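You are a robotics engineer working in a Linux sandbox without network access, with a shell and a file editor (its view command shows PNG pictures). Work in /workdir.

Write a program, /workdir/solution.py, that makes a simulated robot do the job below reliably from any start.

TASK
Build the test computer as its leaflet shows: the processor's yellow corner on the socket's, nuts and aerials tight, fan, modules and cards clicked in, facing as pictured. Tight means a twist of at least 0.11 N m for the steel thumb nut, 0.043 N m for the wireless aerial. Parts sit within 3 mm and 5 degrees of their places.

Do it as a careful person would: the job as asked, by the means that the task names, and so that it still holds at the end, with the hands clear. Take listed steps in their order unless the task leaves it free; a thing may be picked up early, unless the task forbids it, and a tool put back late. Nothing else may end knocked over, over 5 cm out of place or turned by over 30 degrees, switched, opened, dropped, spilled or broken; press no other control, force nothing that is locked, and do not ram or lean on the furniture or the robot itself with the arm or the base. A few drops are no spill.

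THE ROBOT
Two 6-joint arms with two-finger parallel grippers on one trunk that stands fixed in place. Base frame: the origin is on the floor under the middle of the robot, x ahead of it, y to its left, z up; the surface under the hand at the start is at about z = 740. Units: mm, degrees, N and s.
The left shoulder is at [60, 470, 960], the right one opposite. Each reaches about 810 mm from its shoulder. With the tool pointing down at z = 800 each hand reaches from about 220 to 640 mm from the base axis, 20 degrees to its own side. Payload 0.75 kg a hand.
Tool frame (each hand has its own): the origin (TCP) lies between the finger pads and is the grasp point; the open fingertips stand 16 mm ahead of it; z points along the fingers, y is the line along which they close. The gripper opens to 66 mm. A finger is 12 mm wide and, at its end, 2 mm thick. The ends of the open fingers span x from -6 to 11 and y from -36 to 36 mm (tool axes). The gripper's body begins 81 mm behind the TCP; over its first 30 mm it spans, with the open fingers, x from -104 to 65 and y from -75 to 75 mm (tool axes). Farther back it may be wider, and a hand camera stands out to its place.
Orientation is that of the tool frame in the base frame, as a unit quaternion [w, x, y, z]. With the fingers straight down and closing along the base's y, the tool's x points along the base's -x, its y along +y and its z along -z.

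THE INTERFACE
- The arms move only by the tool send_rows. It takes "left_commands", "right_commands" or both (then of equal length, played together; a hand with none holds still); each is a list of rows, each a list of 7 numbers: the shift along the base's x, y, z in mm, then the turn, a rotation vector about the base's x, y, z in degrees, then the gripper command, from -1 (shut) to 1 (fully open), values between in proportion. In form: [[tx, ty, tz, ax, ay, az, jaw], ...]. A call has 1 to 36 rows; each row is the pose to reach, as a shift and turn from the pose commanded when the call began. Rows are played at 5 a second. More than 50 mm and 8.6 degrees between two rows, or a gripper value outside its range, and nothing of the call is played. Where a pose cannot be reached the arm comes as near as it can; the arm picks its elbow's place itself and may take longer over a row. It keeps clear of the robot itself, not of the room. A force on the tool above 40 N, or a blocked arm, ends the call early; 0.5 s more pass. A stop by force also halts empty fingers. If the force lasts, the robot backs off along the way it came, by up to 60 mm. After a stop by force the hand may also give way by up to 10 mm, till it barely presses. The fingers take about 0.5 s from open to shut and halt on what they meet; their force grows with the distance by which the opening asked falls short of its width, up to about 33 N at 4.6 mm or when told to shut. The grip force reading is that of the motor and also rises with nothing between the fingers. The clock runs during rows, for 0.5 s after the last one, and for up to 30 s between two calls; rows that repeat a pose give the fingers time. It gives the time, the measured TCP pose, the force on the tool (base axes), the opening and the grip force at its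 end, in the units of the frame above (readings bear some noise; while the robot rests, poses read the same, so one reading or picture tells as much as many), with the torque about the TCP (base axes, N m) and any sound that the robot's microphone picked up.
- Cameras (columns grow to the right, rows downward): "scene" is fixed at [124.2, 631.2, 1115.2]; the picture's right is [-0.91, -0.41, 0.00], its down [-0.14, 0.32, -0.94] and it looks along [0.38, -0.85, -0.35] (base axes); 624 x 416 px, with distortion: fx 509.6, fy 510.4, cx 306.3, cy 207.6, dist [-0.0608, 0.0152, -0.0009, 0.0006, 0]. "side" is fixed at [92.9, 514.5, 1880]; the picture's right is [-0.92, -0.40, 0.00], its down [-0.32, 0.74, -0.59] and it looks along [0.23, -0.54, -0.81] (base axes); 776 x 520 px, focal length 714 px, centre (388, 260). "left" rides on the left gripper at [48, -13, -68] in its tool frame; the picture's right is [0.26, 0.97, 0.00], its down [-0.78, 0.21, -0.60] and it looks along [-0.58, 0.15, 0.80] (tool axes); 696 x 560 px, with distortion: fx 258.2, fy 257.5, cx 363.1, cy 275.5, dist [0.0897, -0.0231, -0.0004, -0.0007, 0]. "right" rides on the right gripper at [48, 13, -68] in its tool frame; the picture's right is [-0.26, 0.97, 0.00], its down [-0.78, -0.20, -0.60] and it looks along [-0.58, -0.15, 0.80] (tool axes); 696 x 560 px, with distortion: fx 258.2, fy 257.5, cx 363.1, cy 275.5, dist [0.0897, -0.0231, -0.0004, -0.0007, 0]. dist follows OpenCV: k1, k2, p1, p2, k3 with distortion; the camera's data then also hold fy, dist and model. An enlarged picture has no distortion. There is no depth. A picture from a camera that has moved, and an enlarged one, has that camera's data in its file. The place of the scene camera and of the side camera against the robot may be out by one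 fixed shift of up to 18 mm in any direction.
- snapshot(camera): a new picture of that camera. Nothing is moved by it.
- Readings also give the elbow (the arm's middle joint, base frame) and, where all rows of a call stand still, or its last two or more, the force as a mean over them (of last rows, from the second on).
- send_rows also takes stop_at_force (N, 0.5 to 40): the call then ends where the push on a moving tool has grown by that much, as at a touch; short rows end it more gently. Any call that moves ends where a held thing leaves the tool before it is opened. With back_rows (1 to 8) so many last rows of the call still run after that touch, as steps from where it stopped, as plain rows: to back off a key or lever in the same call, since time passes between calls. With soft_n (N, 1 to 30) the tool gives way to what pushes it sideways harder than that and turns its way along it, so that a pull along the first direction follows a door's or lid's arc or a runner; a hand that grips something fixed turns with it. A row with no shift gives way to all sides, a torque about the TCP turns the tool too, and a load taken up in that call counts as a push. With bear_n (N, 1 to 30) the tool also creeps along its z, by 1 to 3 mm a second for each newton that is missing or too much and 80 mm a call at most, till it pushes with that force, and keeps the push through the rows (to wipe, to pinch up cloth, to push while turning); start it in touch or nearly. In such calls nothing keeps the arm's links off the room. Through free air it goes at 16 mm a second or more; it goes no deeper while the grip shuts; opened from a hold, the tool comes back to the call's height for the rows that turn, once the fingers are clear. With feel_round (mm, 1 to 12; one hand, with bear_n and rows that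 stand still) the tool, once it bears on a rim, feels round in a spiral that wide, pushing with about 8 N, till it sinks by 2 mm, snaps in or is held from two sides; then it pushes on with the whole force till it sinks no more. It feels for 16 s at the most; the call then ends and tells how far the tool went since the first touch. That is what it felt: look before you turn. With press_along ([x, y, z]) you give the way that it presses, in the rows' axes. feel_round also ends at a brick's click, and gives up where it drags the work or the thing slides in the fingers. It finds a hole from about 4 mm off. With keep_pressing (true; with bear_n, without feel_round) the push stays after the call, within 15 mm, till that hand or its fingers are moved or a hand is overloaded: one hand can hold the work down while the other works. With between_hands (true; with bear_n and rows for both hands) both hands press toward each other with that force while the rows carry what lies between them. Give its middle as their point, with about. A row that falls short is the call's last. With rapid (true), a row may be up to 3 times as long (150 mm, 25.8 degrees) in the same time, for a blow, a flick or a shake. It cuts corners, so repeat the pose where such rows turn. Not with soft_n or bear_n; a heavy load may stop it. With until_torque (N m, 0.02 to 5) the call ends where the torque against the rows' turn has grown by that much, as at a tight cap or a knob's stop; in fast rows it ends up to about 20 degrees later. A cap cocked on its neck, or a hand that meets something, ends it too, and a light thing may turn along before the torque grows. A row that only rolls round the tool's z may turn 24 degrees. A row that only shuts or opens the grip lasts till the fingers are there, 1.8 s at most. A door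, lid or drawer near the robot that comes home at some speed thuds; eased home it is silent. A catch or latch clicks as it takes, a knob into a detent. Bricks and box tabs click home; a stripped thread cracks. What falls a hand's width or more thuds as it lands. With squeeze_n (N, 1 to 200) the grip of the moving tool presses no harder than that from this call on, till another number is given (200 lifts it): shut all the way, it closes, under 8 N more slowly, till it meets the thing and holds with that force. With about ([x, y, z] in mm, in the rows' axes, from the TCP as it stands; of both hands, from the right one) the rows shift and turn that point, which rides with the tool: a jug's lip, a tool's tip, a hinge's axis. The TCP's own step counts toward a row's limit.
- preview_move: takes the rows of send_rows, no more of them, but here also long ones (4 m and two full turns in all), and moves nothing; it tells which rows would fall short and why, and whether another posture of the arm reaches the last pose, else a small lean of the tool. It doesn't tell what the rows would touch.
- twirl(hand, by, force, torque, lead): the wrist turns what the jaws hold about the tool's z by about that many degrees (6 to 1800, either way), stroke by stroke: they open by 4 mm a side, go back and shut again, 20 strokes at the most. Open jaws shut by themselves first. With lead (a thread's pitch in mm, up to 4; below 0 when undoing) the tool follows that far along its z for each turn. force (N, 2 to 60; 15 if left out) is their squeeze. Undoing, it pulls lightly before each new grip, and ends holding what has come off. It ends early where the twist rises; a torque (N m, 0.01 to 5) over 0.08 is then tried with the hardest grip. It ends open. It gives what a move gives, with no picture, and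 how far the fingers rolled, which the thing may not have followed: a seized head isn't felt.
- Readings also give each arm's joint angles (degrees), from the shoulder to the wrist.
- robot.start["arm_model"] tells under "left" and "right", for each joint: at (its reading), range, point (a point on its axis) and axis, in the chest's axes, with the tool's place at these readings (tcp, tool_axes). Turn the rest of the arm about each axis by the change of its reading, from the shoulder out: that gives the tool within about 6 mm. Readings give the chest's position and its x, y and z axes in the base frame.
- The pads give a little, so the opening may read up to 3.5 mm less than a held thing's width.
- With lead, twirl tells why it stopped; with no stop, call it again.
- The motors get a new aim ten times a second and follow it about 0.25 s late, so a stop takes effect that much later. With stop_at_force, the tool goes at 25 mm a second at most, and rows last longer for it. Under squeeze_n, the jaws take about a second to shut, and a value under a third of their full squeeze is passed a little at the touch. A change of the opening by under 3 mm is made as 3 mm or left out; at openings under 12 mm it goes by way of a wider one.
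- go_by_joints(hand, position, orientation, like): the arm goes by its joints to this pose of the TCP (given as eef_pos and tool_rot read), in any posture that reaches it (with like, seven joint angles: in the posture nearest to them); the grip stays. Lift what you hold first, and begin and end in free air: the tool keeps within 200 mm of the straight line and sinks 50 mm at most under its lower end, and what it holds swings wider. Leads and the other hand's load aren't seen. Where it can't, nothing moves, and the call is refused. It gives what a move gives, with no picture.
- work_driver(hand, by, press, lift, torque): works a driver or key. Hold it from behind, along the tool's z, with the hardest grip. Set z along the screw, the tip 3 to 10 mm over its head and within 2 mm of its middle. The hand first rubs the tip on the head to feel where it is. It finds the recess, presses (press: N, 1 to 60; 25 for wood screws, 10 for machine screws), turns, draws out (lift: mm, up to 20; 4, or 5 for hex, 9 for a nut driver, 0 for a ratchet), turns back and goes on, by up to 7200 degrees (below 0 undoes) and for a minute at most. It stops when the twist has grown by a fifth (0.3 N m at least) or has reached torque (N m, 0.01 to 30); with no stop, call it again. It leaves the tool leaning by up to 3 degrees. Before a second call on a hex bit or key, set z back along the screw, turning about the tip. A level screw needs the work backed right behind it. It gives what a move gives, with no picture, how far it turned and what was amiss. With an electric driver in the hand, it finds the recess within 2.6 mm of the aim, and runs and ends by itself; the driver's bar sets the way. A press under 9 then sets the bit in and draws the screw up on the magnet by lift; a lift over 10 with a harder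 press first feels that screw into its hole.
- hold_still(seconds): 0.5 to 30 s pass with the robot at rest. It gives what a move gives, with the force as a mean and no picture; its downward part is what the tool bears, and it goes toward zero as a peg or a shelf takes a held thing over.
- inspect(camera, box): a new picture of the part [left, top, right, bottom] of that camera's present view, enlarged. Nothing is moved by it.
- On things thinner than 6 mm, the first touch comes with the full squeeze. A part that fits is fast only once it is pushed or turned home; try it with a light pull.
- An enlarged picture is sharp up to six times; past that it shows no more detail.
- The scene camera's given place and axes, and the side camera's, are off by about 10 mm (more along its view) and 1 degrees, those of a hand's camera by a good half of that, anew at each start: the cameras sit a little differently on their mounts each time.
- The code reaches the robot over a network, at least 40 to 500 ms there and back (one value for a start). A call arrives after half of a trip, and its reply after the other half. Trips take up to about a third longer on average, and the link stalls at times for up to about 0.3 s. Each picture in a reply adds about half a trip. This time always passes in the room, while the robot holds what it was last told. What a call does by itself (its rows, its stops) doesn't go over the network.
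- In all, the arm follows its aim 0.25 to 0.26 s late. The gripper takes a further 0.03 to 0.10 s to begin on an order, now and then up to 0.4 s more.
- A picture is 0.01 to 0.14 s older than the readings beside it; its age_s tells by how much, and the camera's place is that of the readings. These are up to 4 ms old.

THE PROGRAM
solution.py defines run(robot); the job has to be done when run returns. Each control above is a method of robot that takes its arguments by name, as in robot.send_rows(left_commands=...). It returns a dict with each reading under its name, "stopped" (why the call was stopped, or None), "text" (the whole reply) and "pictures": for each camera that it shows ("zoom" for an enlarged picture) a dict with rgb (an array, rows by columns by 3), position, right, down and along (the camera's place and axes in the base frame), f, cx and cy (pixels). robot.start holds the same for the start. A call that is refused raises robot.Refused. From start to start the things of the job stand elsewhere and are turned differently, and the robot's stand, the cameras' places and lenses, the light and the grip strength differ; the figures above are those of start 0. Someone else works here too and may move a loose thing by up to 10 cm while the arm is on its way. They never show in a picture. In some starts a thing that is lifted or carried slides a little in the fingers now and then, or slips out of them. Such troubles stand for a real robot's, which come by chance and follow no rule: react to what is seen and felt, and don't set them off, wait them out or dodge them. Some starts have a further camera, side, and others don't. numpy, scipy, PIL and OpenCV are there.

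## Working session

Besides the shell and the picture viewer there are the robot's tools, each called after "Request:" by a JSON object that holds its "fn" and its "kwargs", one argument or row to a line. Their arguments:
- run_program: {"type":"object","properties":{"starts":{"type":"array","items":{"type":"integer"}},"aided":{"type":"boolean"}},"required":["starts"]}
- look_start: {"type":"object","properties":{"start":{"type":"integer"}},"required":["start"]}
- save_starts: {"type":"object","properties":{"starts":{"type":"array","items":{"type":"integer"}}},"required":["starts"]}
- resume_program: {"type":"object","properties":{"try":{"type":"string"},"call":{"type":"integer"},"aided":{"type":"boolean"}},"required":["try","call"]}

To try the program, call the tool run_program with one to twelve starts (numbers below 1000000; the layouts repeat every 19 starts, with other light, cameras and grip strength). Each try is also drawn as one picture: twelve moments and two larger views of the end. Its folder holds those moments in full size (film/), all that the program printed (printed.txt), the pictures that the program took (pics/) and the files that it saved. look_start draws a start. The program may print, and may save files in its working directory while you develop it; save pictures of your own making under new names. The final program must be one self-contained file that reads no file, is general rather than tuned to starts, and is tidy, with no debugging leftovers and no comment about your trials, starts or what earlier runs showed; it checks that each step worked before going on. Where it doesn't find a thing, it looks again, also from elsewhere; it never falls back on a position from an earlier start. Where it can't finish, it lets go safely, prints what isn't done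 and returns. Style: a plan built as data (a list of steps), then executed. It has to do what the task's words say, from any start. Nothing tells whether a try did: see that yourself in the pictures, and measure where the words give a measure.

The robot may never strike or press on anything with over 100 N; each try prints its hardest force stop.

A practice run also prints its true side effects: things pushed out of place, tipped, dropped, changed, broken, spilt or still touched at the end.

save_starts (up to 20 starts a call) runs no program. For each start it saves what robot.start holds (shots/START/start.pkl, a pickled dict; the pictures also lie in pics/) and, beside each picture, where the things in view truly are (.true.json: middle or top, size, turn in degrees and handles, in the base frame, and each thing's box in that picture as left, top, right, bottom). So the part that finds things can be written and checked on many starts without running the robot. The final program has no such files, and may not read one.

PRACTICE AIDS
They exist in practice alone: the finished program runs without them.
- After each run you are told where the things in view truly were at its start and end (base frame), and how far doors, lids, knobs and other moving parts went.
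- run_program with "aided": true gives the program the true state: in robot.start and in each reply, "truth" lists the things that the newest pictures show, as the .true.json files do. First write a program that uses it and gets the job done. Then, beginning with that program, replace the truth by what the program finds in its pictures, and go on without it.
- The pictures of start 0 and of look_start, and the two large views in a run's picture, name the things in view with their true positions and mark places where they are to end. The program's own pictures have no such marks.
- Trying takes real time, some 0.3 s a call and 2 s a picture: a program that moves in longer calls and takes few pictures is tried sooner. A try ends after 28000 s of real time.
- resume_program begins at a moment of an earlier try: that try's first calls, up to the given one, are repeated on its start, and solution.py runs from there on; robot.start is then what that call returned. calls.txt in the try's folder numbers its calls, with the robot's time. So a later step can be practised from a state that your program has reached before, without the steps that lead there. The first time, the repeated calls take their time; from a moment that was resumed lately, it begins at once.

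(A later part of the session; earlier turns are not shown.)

```bash
cd /workdir; cat py; for f in src/a_geom.py src/b_shape.py src/c_view.py src/d_fit.py; do echo "#### $f"; cat $f; done
```

```text
#!/bin/bash
cd /workdir; export OMP_NUM_THREADS=1 OPENBLAS_NUM_THREADS=1 PYTHONPATH=/workdir:/workdir/src:$PYTHONPATH; exec python3 "$@"
#### src/a_geom.py
import itertools

import cv2
import numpy as np
from scipy.spatial import cKDTree
from scipy.spatial.distance import cdist
from scipy.spatial.transform import Rotation

norm = np.linalg.norm


# ---------------------------------------------------------------- geometry

def turn(vector):
    """Rotation matrix of a rotation vector in degrees."""
    return cv2.Rodrigues(np.radians(np.asarray(vector, float)))[0]


def turn_of(matrix):
    """Rotation vector in degrees of the rotation in a matrix or pose."""
    return np.degrees(cv2.Rodrigues(np.ascontiguousarray(matrix[:3, :3]))[0].ravel())


def rx(angle):
    return turn([angle, 0, 0])


def ry(angle):
    return turn([0, angle, 0])


def rz(angle):
    return turn([0, 0, angle])


def pose(place=(0, 0, 0), rotation=None):
    result = np.eye(4)
    result[:3, 3] = place
    if rotation is not None:
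        result[:3, :3] = rotation
    return result


def inverse(frame):
    return pose(-frame[:3, :3].T @ frame[:3, 3], frame[:3, :3].T)


def carry(frame, points):
    """Points given in a frame, in that frame's parent."""
    return np.asarray(points, float) @ frame[:3, :3].T + frame[:3, 3]


def shifted(frame, shift):
    return pose(frame[:3, 3] + shift, frame[:3, :3])


def nudged(frame, step):
    """The frame shifted by step[:3] and turned by step[3:] about its own origin, in its parent's axes."""
    return pose(frame[:3, 3] + step[:3], turn(step[3:]) @ frame[:3, :3])


def offset(start, end):
    """The step by which nudged() takes one frame to the other."""
    return np.r_[end[:3, 3] - start[:3, 3], turn_of(end[:3, :3] @ start[:3, :3].T)]


def apart(one, other):
    """Distance and angle between two frames."""
    step = offset(one, other)
    return norm(step[:3]), norm(step[3:])


def unit(vectors):
    vectors = np.asarray(vectors, float)
    return vectors / np.maximum(norm(vectors, axis=-1, keepdims=True), 1e-9)


def square(matrix):
    """The rotation nearest to a matrix."""
    u, _, v = np.linalg.svd(matrix)
    return u @ v


def carry_balls(frames, balls):
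    """Balls given in one or many frames, in the world."""
    middles = balls[:, :3] @ np.swapaxes(frames[..., :3, :3], -1, -2) + frames[..., None, :3, 3]
    return np.concatenate([middles, np.broadcast_to(balls[:, 3:], (*middles.shape[:-1], 1))], -1)


def between(start, end, count):
    """Poses evenly along the straight way from one pose to another, the last included."""
    step = offset(start, end)
    return [nudged(start, step * share) for share in np.arange(1, count + 1) / count]


def facing(direction, roll=0):
    """Orientation of a tool that points in a direction, its camera toward the robot's back and then rolled."""
    tip = np.cross([0, 0, -1.0], direction)
    angle = np.degrees(np.arctan2(norm(tip), -direction[2]))
    return turn(unit(tip) * angle) @ rz(roll) @ ry(180)
#### src/b_shape.py
from a_geom import *


# ---------------------------------------------------------------- shapes

def box(x, y, size_x, size_y, low, high, colour=None):
    return np.array([x, y, (low + high) / 2, size_x / 2, size_y / 2, (high - low) / 2, 0]), colour


def rod(x, y, diameter, low, high, colour=None, foot=None):
    """An upright rod; with foot, it is so much thicker at its lower end."""
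    return np.array([x, y, (low + high) / 2, diameter / 2, diameter / 2, (high - low) / 2, (foot or diameter) / 2]), colour


def patch(axis, level, corners, colour=None, side=1):
    """A flat mark on the face across an axis; the corners give the two other coordinates."""
    return np.insert(np.array(corners, float), axis, level, axis=1), side * np.eye(3)[axis], colour


def oblong(u, v, size_u, size_v):
    return [(u + a * size_u / 2, v + b * size_v / 2) for a, b in ((-1, -1), (1, -1), (1, 1), (-1, 1))]


def ring(u, v, diameter):
    angles = np.linspace(0, 2 * np.pi, int(np.clip(2.5 * diameter, 14, 48)), endpoint=False)
    return np.c_[u + diameter / 2 * np.cos(angles), v + diameter / 2 * np.sin(angles)]


def pick_some(count, total):
    return np.random.default_rng(0).permutation(total)[:count]


def depth_in(solids, points):
    """Signed distance of each point to each solid (negative inside)."""
    local = np.abs(points[:, None] - solids[:, :3])
    beyond = local - solids[:, 3:6]
    rods = solids[:, 6] > 0
    if rods.any():
        beyond[:, rods, 0] = np.hypot(local[:, rods, 0], local[:, rods, 1]) - solids[rods, 3]
        beyond[:, rods, 1] = -1e3
    return norm(np.maximum(beyond, 0), axis=2) + np.minimum(beyond.max(2), 0)


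def hides(solids, eye, points, margin=-0.25):
    """Which points the solids, grown by a margin, hide from the eye."""
    ray = eye - points
    ray = np.where(np.abs(ray) < 1e-6, 1e-6, ray)[:, None].astype(np.float32)
    start = (points[:, None] - solids[:, :3]).astype(np.float32)
    half = np.maximum(solids[:, 3:6] + margin, 0.01).astype(np.float32)
    middle, width = -start / ray, half / np.abs(ray)
    enter, leave = middle - width, middle + width
    rods = solids[:, 6] > 0
    if rods.any():
        flat, across = start[:, rods, :2], ray[..., :2]
        length = (across ** 2).sum(2)
        nearest = -(flat * across).sum(2) / length
        chord = half[rods, 0] ** 2 - ((flat + nearest[..., None] * across) ** 2).sum(2)
        chord = np.sign(chord) * np.sqrt(np.abs(chord) / length)
        enter[:, rods, 0], leave[:, rods, 0] = nearest - chord, nearest + chord
    return (np.maximum(enter.max(2), 0) < np.minimum(leave.min(2), 1)).any(1)


class Shape:
    """Boxes and upright rods with flat marks on them, sampled along their edges and over their faces."""

    def __init__(self, solids, marks=(), spacing=2.5, rounding=0.0):
        self.solids = np.array([solid for solid, _ in solids])
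        self.spacing, self.rounding = spacing, rounding
        self.low = (self.solids[:, :3] - self.solids[:, 3:6]).min(0)
        self.high = (self.solids[:, :3] + self.solids[:, 3:6]).max(0)
        self.middle, self.radius = (self.low + self.high) / 2, norm(self.high - self.low) / 2
        self.corners = np.array(list(itertools.product(*zip(self.low, self.high))))
        edges, faces, self.flanks = [], [], []
        for solid, colour in solids:
            (self._add_rod if solid[6] else self._add_box)(solid, colour, edges, faces)
        self.points = np.vstack([face[0] for face in faces])
        self.normals = np.vstack([np.broadcast_to(face[1], face[0].shape) for face in faces])
        self.colours = np.concatenate([[face[2] or ""] * len(face[0]) for face in faces]).astype("U8")
        for corners, normal, colour in marks:
            self._add_mark(corners, normal, colour, edges)
        outside = depth_in(self.solids, self.points + 0.3 * self.normals).min(1) > 0
        self.points, self.normals, self.colours = self.points[outside], self.normals[outside], self.colours[outside]
        self.edges = np.vstack(edges)
        self.skin = np.vstack([self.points, self.edges[:, 0]])
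        cells = np.unique((self.skin // 7).astype(int), axis=0, return_index=True)[1]
        self.balls = np.c_[self.skin[cells], np.full(len(cells), 4.5)]
        body = self.edges[depth_in(self.solids[[colour != "gold" for _, colour in solids]], self.edges[:, 0]).min(1) < 1, 0]
        self.feet = np.insert(body[pick_some(60, len(body))], 3, 0, axis=1)

    def _line(self, start, end, one, other):
        """Rows of point, direction and the normals of the two faces that meet there."""
        count = max(1, int(round(norm(end - start) / self.spacing)))
        points = start + np.outer((np.arange(count) + 0.5) / count, end - start)
        return np.stack(np.broadcast_arrays(points, unit(end - start), one, other), 1)

    def _spread(self, half):
        count = max(1, int(round(half / self.spacing)))
        return ((np.arange(count) + 0.5) / count * 2 - 1) * half

    def _add_box(self, solid, colour, edges, faces):
        middle, half = solid[:3], solid[3:6]
        for axis in range(3):
            along, one, other = np.roll(np.eye(3), -axis, 0)
            for a, b in itertools.product((-1, 1), repeat=2):
                corner = middle + (a * one + b * other) * half
                edges.append(self._line(corner - along * half, corner + along * half, a * one, b * other))
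            grid = np.array([u * one + v * other for u in self._spread(half @ one) for v in self._spread(half @ other)])
            faces += [(middle + side * along * half + grid, side * along, colour) for side in (-1, 1)]

    def _add_rod(self, solid, colour, edges, faces):
        middle, up = solid[:3], np.array([0, 0, 1.0])
        out = np.insert(unit(ring(0, 0, 2 * solid[3])), 2, 0, axis=1)
        for side, radius in ((-1, solid[6]), (1, solid[3])):
            end = middle + side * up * solid[5]
            edges.append(np.stack(np.broadcast_arrays(end + out * radius, np.cross(up, out), out, side * up), 1))
            faces.append((end + out[::3] * radius * 0.7, side * up, colour))
        levels = self._spread(solid[5])
        radii = np.interp(levels, (-solid[5], solid[5]), solid[[6, 3]])
        faces += [(middle + level * up + out[::2] * radius, out[::2], colour) for level, radius in zip(levels, radii)]
        self.flanks.append((np.stack(np.broadcast_arrays(middle + levels[:, None] * up, up, up, up), 1), radii))

    def _add_mark(self, corners, normal, colour, edges):
        edges += [self._line(a, b, normal, normal) for a, b in zip(corners, np.roll(corners, -1, 0))]
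        inward = np.cross(normal, np.roll(corners, -1, 0) - corners)
        inward *= np.sign((corners.mean(0) - corners[0]) @ inward[0])
        on_face = np.abs((self.points - corners[0]) @ normal) < 0.8
        within = (((self.points[:, None] - corners) * unit(inward)).sum(2) > -1).all(1)
        keep = ~(on_face & within)
        inner = corners.mean(0) + np.concatenate([(corners - corners.mean(0))[::1 + len(corners) // 8] * share
                                                  for share in (0.3, 0.6)])
        self.points = np.vstack([self.points[keep], inner])
        self.normals = np.vstack([self.normals[keep], np.broadcast_to(normal, inner.shape)])
        self.colours = np.concatenate([self.colours[keep], [colour or ""] * len(inner)])

    def outline(self, eye):
        """Points and directions of the edges that an eye sees, and which of them lie on the silhouette."""
        edges = [self.edges]
        for line, radii in self.flanks:
            toward = (eye - line[0, 0]) * [1, 1, 0]
            share = radii[0] / max(norm(toward), radii[0] + 1e-3)
            for side in (-1, 1):
                out = unit(toward) * share + side * np.cross([0, 0, 1], unit(toward)) * np.sqrt(1 - share ** 2)
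                edges.append(np.stack(np.broadcast_arrays(line[:, 0] + np.outer(radii, out), line[:, 1],
                                                          unit(toward), -unit(toward)), 1))
        points, along, one, other = np.vstack(edges).transpose(1, 0, 2)
        ray = unit(eye - points)
        facing = np.stack([(one * ray).sum(1), (other * ray).sum(1)])
        rim = facing.min(0) < 0.02
        seen = facing.max(0) > 0.03
        seen[seen] = ~hides(self.solids, eye, points[seen])
        if self.rounding:
            out = unit(np.cross(along, ray))
            out *= np.sign((out * (one + other)).sum(1, keepdims=True))
            corner = np.abs((one * other).sum(1, keepdims=True)) < 0.5
            points = points + corner * self.rounding * (np.where(rim[:, None], out, unit(one + other)) - one - other)
        return points[seen], along[seen], rim[seen]
#### src/c_view.py
from b_shape import *


# ---------------------------------------------------------------- pictures and fitting

def sample(image, pixels):
    pixels = np.asarray(pixels, np.float32)
    flat = pixels.reshape(-1, 2)
    padded = np.resize(flat, (len(flat) // 256 + 1, 256, 2))
    values = cv2.remap(image, padded, None, cv2.INTER_LINEAR, borderMode=cv2.BORDER_REPLICATE)
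    return values.reshape(-1, *image.shape[2:])[:len(flat)].reshape(*pixels.shape[:-1], *image.shape[2:])


def stroke_scores(strokes, pixels, tangents):
    """What View.strokes holds at some pixels, for edges that run along the tangents."""
    way = np.round(np.arctan2(tangents[..., 1], tangents[..., 0]) * 8 / np.pi).astype(int) % 8
    columns, rows = np.moveaxis(np.clip(pixels + 0.5, 0, np.array(strokes.shape[:0:-1]) - 1).astype(int), -1, 0)
    return strokes[way, rows, columns]


class View:
    """A picture with its lens, the pose of its camera and the pixels that the fingers leave free."""

    def __init__(self, picture, camera):
        self.camera = camera
        self.rgb = picture["rgb"]
        self.focal = np.array([picture["f"], picture.get("fy", picture["f"])], float)
        self.centre = np.array([picture["cx"], picture["cy"]], float)
        self.lens = np.array(picture.get("dist", np.zeros(5)), float)
        self.size = np.array(self.rgb.shape[1::-1])
        self.free = np.ones(self.rgb.shape[:2], np.float32)
        self.smooth = cv2.GaussianBlur(self.rgb.astype(np.float32), (0, 0), 0.7)
        self.mat, self.materials = None, None

    def pixels(self, local):
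        """Pixels of points that are given in the camera's frame."""
        depth = np.maximum(local[..., 2], 1e-3)
        x, y = local[..., 0] / depth, local[..., 1] / depth
        if self.lens.any():
            k1, k2, p1, p2, k3 = self.lens
            r = np.minimum(x * x + y * y, 3.2)
            grow = 1 + r * (k1 + r * (k2 + r * k3))
            x, y = (x * grow + 2 * p1 * x * y + p2 * (r + 2 * x * x), y * grow + p1 * (r + 2 * y * y) + 2 * p2 * x * y)
        return np.clip(np.stack([x, y], -1) * self.focal + self.centre, -1e4, 1e4)

    def project(self, points):
        return self.pixels(carry(inverse(self.camera), points))

    def rays(self, pixels):
        """Directions, in the world, in which pixels look."""
        flat = (np.asarray(pixels, float).reshape(-1, 2) - self.centre) / self.focal
        guess = flat.copy()
        for _ in range(12 if self.lens.any() else 0):
            guess += 0.9 * (flat - (self.pixels(np.c_[guess, np.ones(len(guess))]) - self.centre) / self.focal)
        return unit(np.c_[guess, np.ones(len(guess))]) @ self.camera[:3, :3].T

    def on_level(self, pixels, level):
        rays = self.rays(pixels)
        return self.camera[:3, 3] + rays * ((level - self.camera[2, 3]) / np.minimum(rays[:, 2], -1e-3))[:, None]

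    def shows(self, pixels, border=3):
        inside = ((pixels >= border) & (pixels < self.size - 1 - border)).all(-1)
        return inside & (sample(self.free, pixels) > 0.9) if inside.any() else inside

    def strokes(self, reach):
        """For each of eight directions, how much of an edge runs that way within reach of each pixel."""
        shade = np.log(self.smooth + 12)
        right, down = cv2.Sobel(shade, -1, 1, 0, scale=1 / 8), cv2.Sobel(shade, -1, 0, 1, scale=1 / 8)
        rr, rd, dd = (right * right).mean(2), (right * down).mean(2), (down * down).mean(2)
        maps = []
        for angle in np.arange(8) * np.pi / 8:
            along = np.abs(rr * np.cos(angle) ** 2 + rd * np.sin(2 * angle) + dd * np.sin(angle) ** 2)
            rise = np.maximum(np.sqrt(np.abs(rr + dd - along)) - 1.5 * np.sqrt(along) - 0.005, 0).astype(np.float32)
            wide = cv2.dilate(rise / (rise + 0.03) * self.free, np.ones((2 * reach + 1, 2 * reach + 1)))
            maps.append(cv2.GaussianBlur(wide, (0, 0), 0.7 * reach))
        return np.stack(maps)

    def slopes(self, frame, points):
        """Pixels of a frame's points, and how they move as the frame is nudged."""
        to_camera = inverse(self.camera)
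        lever = points @ frame[:3, :3].T
        local = carry(to_camera, lever + frame[:3, 3])
        pixels = self.pixels(local)
        by_shift = np.stack([self.pixels(local + 0.01 * axis) - pixels for axis in to_camera[:3, :3].T], -1) / 0.01
        return pixels, np.concatenate([by_shift, np.radians(np.cross(lever[:, None], by_shift))], -1)


class Edges:
    """The steps in brightness or colour that lie across a shape's edges in one view."""

    def __init__(self, view, shape, frame, reach, others=()):
        eye = view.camera[:3, 3]
        points, along, rim = shape.outline(carry(inverse(frame), eye))
        world = carry(frame, points)
        pixels = view.project(world)
        tangent = view.project(world + 0.1 * along @ frame[:3, :3].T) - pixels
        scale = view.focal[0] / norm(world - eye, axis=1)
        keep = view.shows(pixels) & (norm(tangent, axis=1) > 0.025 * scale)
        for solids, place in others:
            if keep.any():
                back = inverse(place)
                keep[keep] = ~hides(solids, carry(back, eye), carry(back, world[keep]))
        self.view, self.points, self.rim, self.pixels = view, points[keep], rim[keep], pixels[keep]
        self.count = keep.sum()
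        if not self.count:
            return
        self.scale = np.median(scale[keep])
        tangent = unit(tangent[keep])
        self.normals = tangent[:, ::-1] * [1, -1]
        self.weights = self._uncrowded(tangent)
        span = np.ceil(np.clip(reach * self.scale, 2, 60)) + 2
        steps = np.arange(-span, span + 0.1, 0.5)
        line = self.pixels[:, None] + steps[:, None] * self.normals[:, None]
        wide = np.clip(0.3 * shape.spacing * self.scale, 0.7, 2.5)
        profile = sum(sample(view.smooth, line + side * wide * tangent[:, None]) for side in (-1, 0, 1)) / 3
        rise = np.sqrt(((profile[:, 3:] - profile[:, :-3]) ** 2).mean(2))
        before, here, after = rise[:, :-2], rise[:, 1:-1], rise[:, 2:]
        peak = (here > before) & (here >= after) & view.shows(line[:, 2:-3], 1)
        self.places = steps[2:-3] + 0.25 + 0.25 * (before - after) / np.minimum(before + after - 2 * here, -1e-6)
        contrast = np.maximum(here - 1.2, 0) / (2.5 + 0.03 * profile[:, 2:-3].mean(2))
        self.strength = peak * contrast / (1 + contrast)

    def _uncrowded(self, tangent):
        """Less weight for edges that run too close beside each other to be told apart."""
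        weights = np.ones(self.count)
        one, other = cKDTree(self.pixels).query_pairs(6, output_type="ndarray").T
        across = np.abs(((self.pixels[one] - self.pixels[other]) * self.normals[one]).sum(1))
        close = (across > 0.6) & (across < 3) & (np.abs((tangent[one] * tangent[other]).sum(1)) > 0.97)
        weights[one[close]] = weights[other[close]] = 0.25
        return weights

    def match(self, frame, spread):
        """For each edge point: the way to its likeliest step, that step's worth, and the point's slopes."""
        pixels, slopes = self.view.slopes(frame, self.points)
        way = self.places - ((pixels - self.pixels) * self.normals).sum(1, keepdims=True)
        worth = self.strength * np.exp(-0.5 * (way / max(spread * self.scale, 0.9)) ** 2)
        best = np.arange(self.count), worth.argmax(1)
        return way[best], worth[best], (slopes * self.normals[..., None]).sum(1)
#### src/d_fit.py
from c_view import *


def trust(shift, angle):
    """Information matrix of a pose that is known to so many millimetres and degrees."""
    return np.diag(1 / np.r_[np.broadcast_to(shift, 3), np.broadcast_to(angle, 3)] ** 2.0)


def fit(shape, frame, views, spreads=(3, 2, 1.2, 0.7, 0.4), prior=None, others=()):
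    """Moves a shape till its edges lie on those in the views; gives frame, edge support and information."""
    aim, belief = prior or (frame, trust(30, 30))
    support, information = 0.0, belief
    for spread in spreads:
        found = [edges for edges in (Edges(view, shape, frame, 2.5 * spread, others) for view in views) if edges.count]
        for _ in range(3 if found else 0):
            information, pull, worths = belief.copy(), belief @ offset(frame, aim), []
            for edges in found:
                way, worth, slopes = edges.match(frame, spread)
                noise = max(0.5, 0.35 * spread * edges.scale)
                weight = edges.weights * worth / (noise ** 2 + way ** 2) * 0.3
                information += slopes.T @ (slopes * weight[:, None])
                pull += slopes.T @ (weight * way)
                worths.append(worth)
            frame = nudged(frame, np.linalg.solve(information, pull))
            support = np.concatenate(worths).mean()
    return frame, support, information
```

```bash
cd /workdir && for f in src/e_board.py src/f_parts.py src/g_hand.py src/h_sight.py; do echo "#### $f"; cat $f; done
```

```text
#### src/e_board.py
from d_fit import *


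# ---------------------------------------------------------------- the bench
# The world's frame lies on the table under the middle of the mainboard; the ports are on its +y side.

TABLE, FRONT = 740.0, -206.0
MAT, PCB, SLOT_TOP = 12.0, 29.6, 37.6

# The small bright components on the circuit board, which serve as landmarks.
SPECKS = np.insert(np.reshape([
    -101.64, 25.17, -98.48, 115.53, -94.19, -82.96, -91.88, -24.22, -87.18, 9.39, -91.22, 14.86, -86.90, 79.13,
    -83.72, 126.30, -73.98, -91.84, -75.67, -31.06, -68.14, -28.62, -71.37, 6.35, -68.37, 33.45, -80.78, 41.53,
    -75.36, 56.29, -73.65, 77.71, -68.08, 77.83, -80.99, 94.33, -76.67, 99.41, -73.62, 105.32, -74.21, 111.12,
    -52.72, -89.55, -52.69, -84.84, -59.97, -13.40, -64.58, 101.26, -67.14, 118.95, -55.72, 120.30, -65.06, 126.94,
    -41.39, -96.46, -42.30, -90.64, -46.25, -46.23, -42.89, -41.02, -37.49, -21.76, -37.83, -13.56, -38.76, -6.00,
    -38.76, 39.66, -38.81, 43.87, -42.68, 75.19, -43.61, 105.02, -23.75, -95.27, -35.98, -85.65, -24.43, -82.57,
    -23.86, -77.52, -34.50, -71.98, -36.36, -35.04, -25.76, -2.94, -33.58, 33.49, -30.61, 57.77, -27.40, 95.48,
    -32.61, 112.31, -33.44, 128.15, -11.45, -73.36, -11.95, -57.48, -21.97, -53.63, -8.65, -49.16, -16.44, -42.90,
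    -14.93, -6.15, -9.01, -5.86, -9.09, 0.34, -12.91, 2.76, -13.00, 9.19, -7.87, 10.49, -9.07, 24.51, -20.83, 25.99,
    -8.55, 47.42, -15.66, 49.86, -11.71, 54.84, -10.93, 63.28, -20.42, 82.61, -6.53, -75.87, -0.39, -72.18,
    3.32, -16.20, -2.50, 37.51, 6.43, 63.70, -1.84, 93.08, -1.97, 119.81, 13.72, -92.16, 19.07, -90.73, 14.82, -66.61,
    10.15, -61.85, 17.40, -47.86, 16.66, 2.22, 34.64, -93.51, 28.35, -93.02, 29.55, -88.26, 31.12, -78.98,
    35.33, -67.66, 28.57, -19.84, 35.05, 68.84, 42.20, -97.31, 38.46, -92.55, 40.55, -65.39, 46.65, -56.07,
    41.22, 70.74, 59.88, -55.89, 62.66, -41.38, 58.62, -20.40, 64.83, 68.81, 59.96, 73.15, 73.78, -64.73,
    76.36, -54.76, 77.90, -14.09, 79.98, -1.46, 71.40, 25.21, 73.42, 32.18, 81.12, 50.46, 69.18, 56.20, 76.87, 91.63,
    89.77, -64.56, 88.28, -57.92, 94.31, -50.74, 89.21, -42.54, 83.04, -8.17, 96.37, -7.26, 89.68, -2.78,
    94.39, 22.68, 86.50, 57.95, 96.59, 63.84, 99.88, -52.84, 104.42, -19.80, 97.47, 51.27, 105.30, 52.90,
    102.39, 83.23, 97.46, 88.19, 101.84, 92.72], (-1, 2)), 2, PCB, axis=1)

SLOTS = {"right memory": (36, -31, 132.8, 8.2), "left memory": (36, 104.95, 132.8, 8.2),
         "orange": (-4.1, -83.95, 28.7, 10.2), "yellow": (66.7, -83.95, 54.8, 10.2),
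         "graphics": (-57.9, 49.2, 8.2, 92), "sound": (-98.9, 75, 10.2, 28.5)}
SOCKET = (36, 37)
STUDS = [(-24, 37), (96, 37)]
POSTS = [(-84.7, -127), (84.7, -127)]
STUD_TOP, POST_SEAT, POST_TOP = 55.4, 42.4, 50.2

MAINBOARD = Shape(
    [box(0, 0, 240, 290, MAT, 18), box(0, 15.2, 225.5, 244.2, PCB - 1.6, PCB), box(*SOCKET, 47.9, 47.9, PCB, 33.6),
     box(-69.1, -53.3, 34, 35, PCB, 38.6), box(36, 79.7, 66, 5.5, PCB, 36.3), box(36, -6.2, 68, 7.8, PCB, 35.2)]
    + [box(*slot, PCB, SLOT_TOP) for slot in SLOTS.values()]
    + [box(x, 129.7, 16, 14, PCB, 43.3) for x in (-19.6, 14.3, 50.4, 85.3)]
    + [solid for stud in STUDS for solid in (rod(*stud, 8.9, PCB, 38.9), rod(*stud, 5, 38.9, STUD_TOP))]
    + [solid for post in POSTS for solid in (rod(*post, 12.5, 18, POST_SEAT), rod(*post, 5.9, POST_SEAT, POST_TOP))], spacing=5)

# The tray under the mainboard, with the holders for the cards and the processor's pedestal.
HOLDERS = [(55, -185, 137.5, 12), (55, -230, 137.5, 12), (10, -295, 34, 12), (85, -295, 59, 12), (-65, -252, 12, 97),
           (-125, -252, 12, 34)]
TRAY = Shape([box(-15, 0, 300, 690, -MAT, MAT), box(-120, 200, 28, 28, MAT, 22)]
             + [box(*holder, MAT, 21) for holder in HOLDERS], spacing=12)
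FLOOR = Shape([box(FRONT - 200, 0, 400, 1600, -1, 0)], spacing=25)
#### src/f_parts.py
from e_board import *


# ---------------------------------------------------------------- the parts
# A part's frame lies at the middle of its underside, with z up as it is built in and x along its length.

TAB = 6.0
UP, FLAT = [(0, 0, 1)], [(0, 1, 0), (0, -1, 0)]
FLIPS = [turn(axis) for axis in np.vstack([np.zeros(3), 180 * np.eye(3)])]
QUARTERS = [rz(angle) for angle in (0, 90, 180, 270)]


class Kind:
    """A kind of part: its shape and main colour, which axes may point up at rest, and the turns that look alike."""

    def __init__(self, name, shape, colour, rests, twins, holders=()):
        self.name, self.shape, self.colour, self.rests = name, shape, colour, rests
        self.round = bool(shape.solids[0, 6])
        middle = pose(shape.middle if self.round and shape.high[2] > 50 else shape.solids[0, :3])
        self.twins = [middle @ pose(rotation=twin) @ inverse(middle) for twin in twins]
        self.holders = [pose((x, y, 21 - TAB), rz(0 if length > width else -90)) for x, y, length, width in holders]


def card(length, thickness, height, tab, colour, marks=(), **options):
    solids = [box(0, 0, length, thickness, TAB, height, colour), box(0, 0, tab, 1.6, 0, TAB, "gold")]
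    return Shape(solids, marks, **options)


CORNERS = np.array(list(itertools.product((-1, 1), repeat=2)))
PROCESSOR = Kind("processor", Shape(
    [box(0, 0, 36, 36, 2, 6, "white"), box(0, 0, 40, 40, 0, 2, "green")],
    [patch(2, 6, [(-17.3, 17.3), (-5.3, 17.3), (-17.3, 5.3)], "yellow")]), "white", UP, QUARTERS)
SINK = Kind("heat sink", Shape(
    [box(0, 0, 54, 54, 0, 23.2, "copper"), box(0, 0, 139.6, 17.2, 0.9, 3.2, "steel")]
    + [rod(x, y, 3.8, 23.2, 29.6, "dark") for x, y in 20 * CORNERS],
    [patch(2, 3.2, ring(x, 0, 6.55)) for x in (-60, 60)], spacing=3), "copper", UP + FLAT, QUARTERS[:2])
NUT = Kind("thumb nut", Shape(
    [rod(0, 0, 15.5, 3.85, 23.7, "steel"), rod(0, 0, 10.7, 0, 3.85, "steel")],
    [patch(2, 23.7, ring(0, 0, 5.7)), patch(2, 0, ring(0, 0, 6.9), side=-1)], spacing=1.5), "steel", UP + FLAT, FLIPS[:2])
FAN = Kind("fan", Shape(
    [box(0, 0, 52, 52, 0, 15, "white")],
    [patch(2, 15, ring(0, 0, 46.8), "dark")] + [patch(2, 15, ring(x, y, 4.7)) for x, y in 20 * CORNERS]),
    "dark", UP, FLIPS[:1])
MEMORY = Kind("memory stick", card(
    133, 7, 36, 126, "red", [patch(1, 3.5 * side, [(-26.4, 35.4), (-18.5, 24), (18.5, 24), (26.4, 35.4)], side=side)
                             for side in (-1, 1)], spacing=3, rounding=0.6), "red", UP + FLAT, FLIPS[:2], HOLDERS[:2])
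YELLOW = Kind("yellow module", card(54, 14, 40, 49.5, "yellow", spacing=2, rounding=1.2),
              "yellow", UP + FLAT, FLIPS[:2], HOLDERS[3:4])
ORANGE = Kind("orange module", card(28, 9, 46, 22.6, "orange", spacing=2, rounding=1.3),
              "orange", UP + FLAT, FLIPS[:2], HOLDERS[2:3])
GRAPHICS = Kind("graphics card", card(
    150, 18, 64, 85, "dark", [patch(1, -9, ring(x, 35, 48.2), side=-1) for x in (-33, 33)]
    + [patch(2, 64, oblong(0, 0, 105, 6.4), "lime")], spacing=3.5, rounding=0.4), "dark", UP + FLAT, FLIPS, HOLDERS[4:5])
SOUND = Kind("sound card", card(
    70, 9, 50, 22.6, "blue", [patch(2, 50, ring(x, -1, 6.1), colour) for x, colour in ((-15, "lime"), (0, None), (15, "white"))],
    rounding=0.5), "blue", UP + FLAT, FLIPS, HOLDERS[5:])
AERIAL = Kind("aerial", Shape(
    [rod(0, 0, 9.4, 40, 98, "dark", 11.4), rod(0, 0, 14, 0, 24, "dark"), rod(0, 0, 14, 24, 27), rod(0, 0, 14, 27, 34.4, "dark"),
     rod(0, 0, 11.4, 34.4, 40, "dark", 14), rod(0, 0, 6, 98, 102, "dark", 9.4)], spacing=2.5), "dark", UP + FLAT, FLIPS[:2])
KINDS = [YELLOW, MEMORY, MEMORY, SOUND, SINK, ORANGE, GRAPHICS, FAN, PROCESSOR, AERIAL, AERIAL, NUT, NUT]
#### src/g_hand.py
from f_parts import *


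# ---------------------------------------------------------------- the gripper

OPEN, TIP, PAD_X = 66.0, 16.0, 3.0

# Cuts through a finger: z, then its span in x and, from the inside of its tip, in y.
FINGER = np.array([(16, -1.4, 8.4, 0, 2), (0, -7, 11.3, 1.6, 9.3), (-25, -16, 16.4, 4.2, 20.3), (-33, -19, 29, 5, 24),
                   (-46, -24, 33, 6.2, 25), (-58, -28, 32, 7, 25), (-80, -26, 27, 8, 28)], float)
FINGER_EDGES = np.array([(-1.5, -0.1, 15.8, -23.9, 6.15, -46.1), (8.35, 2.3, 15.6, 16.5, 20.2, -25.05),
                         (2.48, 1.7, -0.5, -14.72, 6.48, -48.06), (1.5, 1.83, 0.7, 6.24, 4.23, -23.4),
                         (8.9, 0.48, 13.2, 15.6, 4.46, -22.35)]).reshape(-1, 2, 3)


def finger_cut(z):
    return [np.interp(-z, -FINGER[:, 0], FINGER[:, column]) for column in range(1, 5)]


def finger_balls():
    """Balls (middle and radius) that fill one finger."""
    balls, z = [], TIP - 1.2
    while z > -80:
        left, right, inner, outer = finger_cut(z)
        radius = (outer - inner) / 2
        count = int(np.ceil((right - left - 2 * radius) / (1.5 * radius))) + 1
        balls += [(x, inner + radius, z, 1.05 * radius) for x in np.linspace(left + radius, right - radius, count)]
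        z -= 1.5 * radius
    return np.array(balls)


FINGER_BALLS = finger_balls()
BODY_BALLS = np.array([(x, y, -101, 27) for x in (-16, 11) for y in (-53, -18, 18, 53)]
                      + [(x, y, -116, 29) for x in (-58, -94) for y in (-6, 6)]
                      + [(0, 0, z, 37) for z in (-140, -172, -204)] + [(38, 0, -105, 17)], float)


def hand_balls(sign, gap):
    """Balls that fill a gripper, in its tool frame."""
    finger = FINGER_BALLS + [0, gap / 2, 0, 0]
    return np.vstack([finger, finger * [1, -1, 1, 1], BODY_BALLS, [(56, 13 * sign, -86, 22)]])


class Fingers:
    """The straight edges of the open fingers, to be fitted like a shape."""
    spacing = 2

    def __init__(self, gap):
        lines = np.vstack([(FINGER_EDGES + [0, gap / 2, 0]) * [1, side, 1] for side in (-1, 1)])
        counts = (norm(lines[:, 1] - lines[:, 0], axis=1) / self.spacing).astype(int)
        self.points = np.vstack([np.linspace(*line, count) for line, count in zip(lines, counts)])
        self.along = np.repeat(unit(lines[:, 1] - lines[:, 0]), counts, 0)

    def outline(self, eye):
        return self.points, self.along, np.ones(len(self.points), bool)


def mask_fingers(view, tool, gap, margin=0.7):
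    """Marks the pixels that the fingers of a gripper cover."""
    to_camera = inverse(view.camera) @ tool
    share = np.linspace(0, 1, 7)[:, None, None]
    for side in (-1, 1):
        cuts = np.array([[(x, side * (y + gap / 2), z + margin) for x in (left - margin, right + margin)
                          for y in (inner - margin, outer + margin)] for z, left, right, inner, outer in FINGER])
        for one, other in zip(cuts, cuts[1:]):
            corners = one + share * (other - one)
            local = carry(to_camera, (corners + share[:, None] * (corners[:, [2, 3, 0, 1]] - corners)).reshape(-1, 3))
            local = local[local[:, 2] > 3]
            if len(local) > 2:
                cv2.fillConvexPoly(view.free, cv2.convexHull(view.pixels(local).astype(np.int32)), 0)
#### src/h_sight.py
from g_hand import *


# ---------------------------------------------------------------- finding the fingers and the mainboard

def eye_in_tool(pictures, nominal, gap):
    """The pose of a hand's camera in its tool frame, from where its pictures show the fingers."""
    views, fingers = [View(picture, nominal) for picture in pictures], Fingers(gap)
    steps = np.arange(-16.5, 17, 1.5)
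    shifts = np.stack(np.meshgrid(steps, steps, steps), -1).reshape(-1, 3)
    points, along = fingers.points[::2], fingers.along[::2]
    strokes = np.mean([view.strokes(4) for view in views], 0)
    pixels = views[0].project(points + shifts[:, None])
    scores = stroke_scores(strokes, pixels, views[0].project(points + along) - views[0].project(points))
    seen = ((pixels > 0) & (pixels < views[0].size)).all(-1)
    fits = [fit(fingers, pose(shifts[index]), views, (1.2, 0.7, 0.4, 0.2, 0.15), (np.eye(4), trust(7, 0.5)))
            for index in np.argsort(-(scores * seen).sum(1) / (seen.sum(1) + 10))[:3]]
    frame, support, _ = max(fits, key=lambda found: found[1])
    return inverse(frame) @ nominal, support


def green_patch(view, level):
    """Middle and turn of the largest green patch at about a level, or None."""
    corner = view.camera[:2, 3] - 500
    x, y = np.meshgrid(corner[0] + np.arange(0, 1000, 4), corner[1] + np.arange(0, 1000, 4))
    pixels = view.project(np.stack([x, y, np.full_like(x, level)], -1))
    red, green, blue = sample(view.smooth, pixels).transpose(2, 0, 1)
    mask = (green > 1.08 * red + 3) & (green > 1.04 * blue + 2) & view.shows(pixels)
    mask = cv2.morphologyEx(mask.astype(np.uint8), cv2.MORPH_CLOSE, np.ones((7, 7)))
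    outlines = cv2.findContours(cv2.morphologyEx(mask, cv2.MORPH_OPEN, np.ones((5, 5))), cv2.RETR_EXTERNAL,
                                cv2.CHAIN_APPROX_SIMPLE)[0]
    largest = max(outlines, key=cv2.contourArea, default=None)
    if largest is None or cv2.contourArea(largest) < 500:
        return None
    (u, v), _, angle = cv2.minAreaRect(largest)
    return corner + [4 * u, 4 * v], (angle + 45) % 90 - 45


def specks_in(view, margin):
    """Pixels of the small bright marks on the level of the circuit board."""
    density = 2.5
    x, y = np.meshgrid(np.arange(-118 - margin, 118 + margin, 1 / density),
                       np.arange(-112 - margin, 142 + margin, 1 / density))
    plane = np.stack([x, y, np.full_like(x, PCB)], -1)
    pixels = view.project(plane).astype(np.float32)
    red = cv2.remap(view.smooth[..., 0], pixels, None, cv2.INTER_LINEAR)
    bump = cv2.GaussianBlur(red, (0, 0), 1.3) - cv2.GaussianBlur(red, (0, 0), 3.2)
    rows, columns = np.nonzero(((bump == cv2.dilate(bump, np.ones((9, 9)))) & (bump > 3.5))[8:-8, 8:-8])
    ray = plane[rows + 8, columns + 8] - view.camera[:3, 3]
    sharp = (ray ** 2).sum(1) < 2.2 * view.focal[0] * np.abs(ray[:, 2])
    sharp &= view.shows(pixels[rows + 8, columns + 8], 5)
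    rows, columns = rows[sharp], columns[sharp]
    window = np.lib.stride_tricks.sliding_window_view(red, (17, 17))[rows, columns]
    down, right = np.mgrid[-8:9, -8:9]
    radius = np.hypot(down, right)
    border = window[:, (radius > 6.5) & (radius < 8.3)]
    ground = np.median(border, 1)
    height = window[:, 8, 8] - ground
    alone = (np.percentile(np.abs(border - ground[:, None]), 88, axis=1) < 0.27 * height) & (height > 10)
    mass = np.maximum(window - (ground + 0.35 * height)[:, None, None], 0)[alone] * (radius < 6)
    shift = np.stack([(mass * right).sum((1, 2)), (mass * down).sum((1, 2)), np.zeros(len(mass))], 1)
    return view.project(plane[rows + 8, columns + 8][alone] + shift / mass.sum((1, 2))[:, None] / density)


def settle_on_specks(view, pixels, frame, belief, gates):
    """Fits the board's frame to the specks that lie within each gate in turn."""
    aim, pairs = frame, np.zeros(0, int)
    for gate in gates:
        expected, slopes = view.slopes(frame, SPECKS)
        scale = view.focal[0] / norm(carry(frame, SPECKS) - view.camera[:3, 3], axis=1)
        gap, nearest = cKDTree(pixels).query(expected)
        pairs = np.nonzero(gap < np.maximum(gate * scale, 0.9))[0]
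        miss = pixels[nearest[pairs]] - expected[pairs]
        weight = np.repeat(1 / (np.maximum(0.2, 0.2 * gate * scale[pairs]) ** 2 + 0.5 * (miss ** 2).sum(1)), 2)
        slopes = slopes[pairs].reshape(-1, 6)
        information = belief + slopes.T @ (slopes * weight[:, None])
        pull = belief @ offset(frame, aim) + slopes.T @ (weight * miss.ravel())
        frame = nudged(frame, np.linalg.solve(information, pull))
    return frame, len(pairs), information


def board_by_specks(view, shift, angle, tries=150):
    """Where the board seems to lie if the camera is out by about so much; None where too few specks agree."""
    pixels = specks_in(view, min(2.5 * shift, 120))
    if len(pixels) < 7:
        return None
    eye, random, best = view.camera[:3, 3], np.random.default_rng(0), (None, 0, None)
    rays = view.rays(pixels)
    for attempt in range(tries):
        wobble = random.normal(size=4) * min(1, attempt / 15)
        swing = turn(wobble[:3] * angle)
        tipped = rays @ swing.T
        lifted = eye + [0, 0, wobble[3] * min(shift, 12)]
        spots = (lifted + tipped * ((PCB - lifted[2]) / np.minimum(tipped[:, 2:], -0.05)))[:, :2]
        votes = (SPECKS[:, None, :2] - spots).reshape(-1, 2)
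        votes = votes[norm(votes, axis=1) < 3 * shift + 4 * angle]
        if len(votes) < 7:
            continue
        slide = votes[cKDTree(votes).query_ball_point(votes, 1.8, return_length=True).argmax()]
        camera = pose(lifted + np.r_[slide, 0], swing @ view.camera[:3, :3])
        result = settle_on_specks(view, pixels, view.camera @ inverse(camera), trust(20, 5),
                                  (2.5, 2.5, 2, 1.5, 1, 0.6, 0.4))
        best = max(best, result, key=lambda found: found[1])
        if best[1] >= max(9, min(0.5 * len(pixels), 22)):
            break
    return best if best[1] >= 9 else None
```

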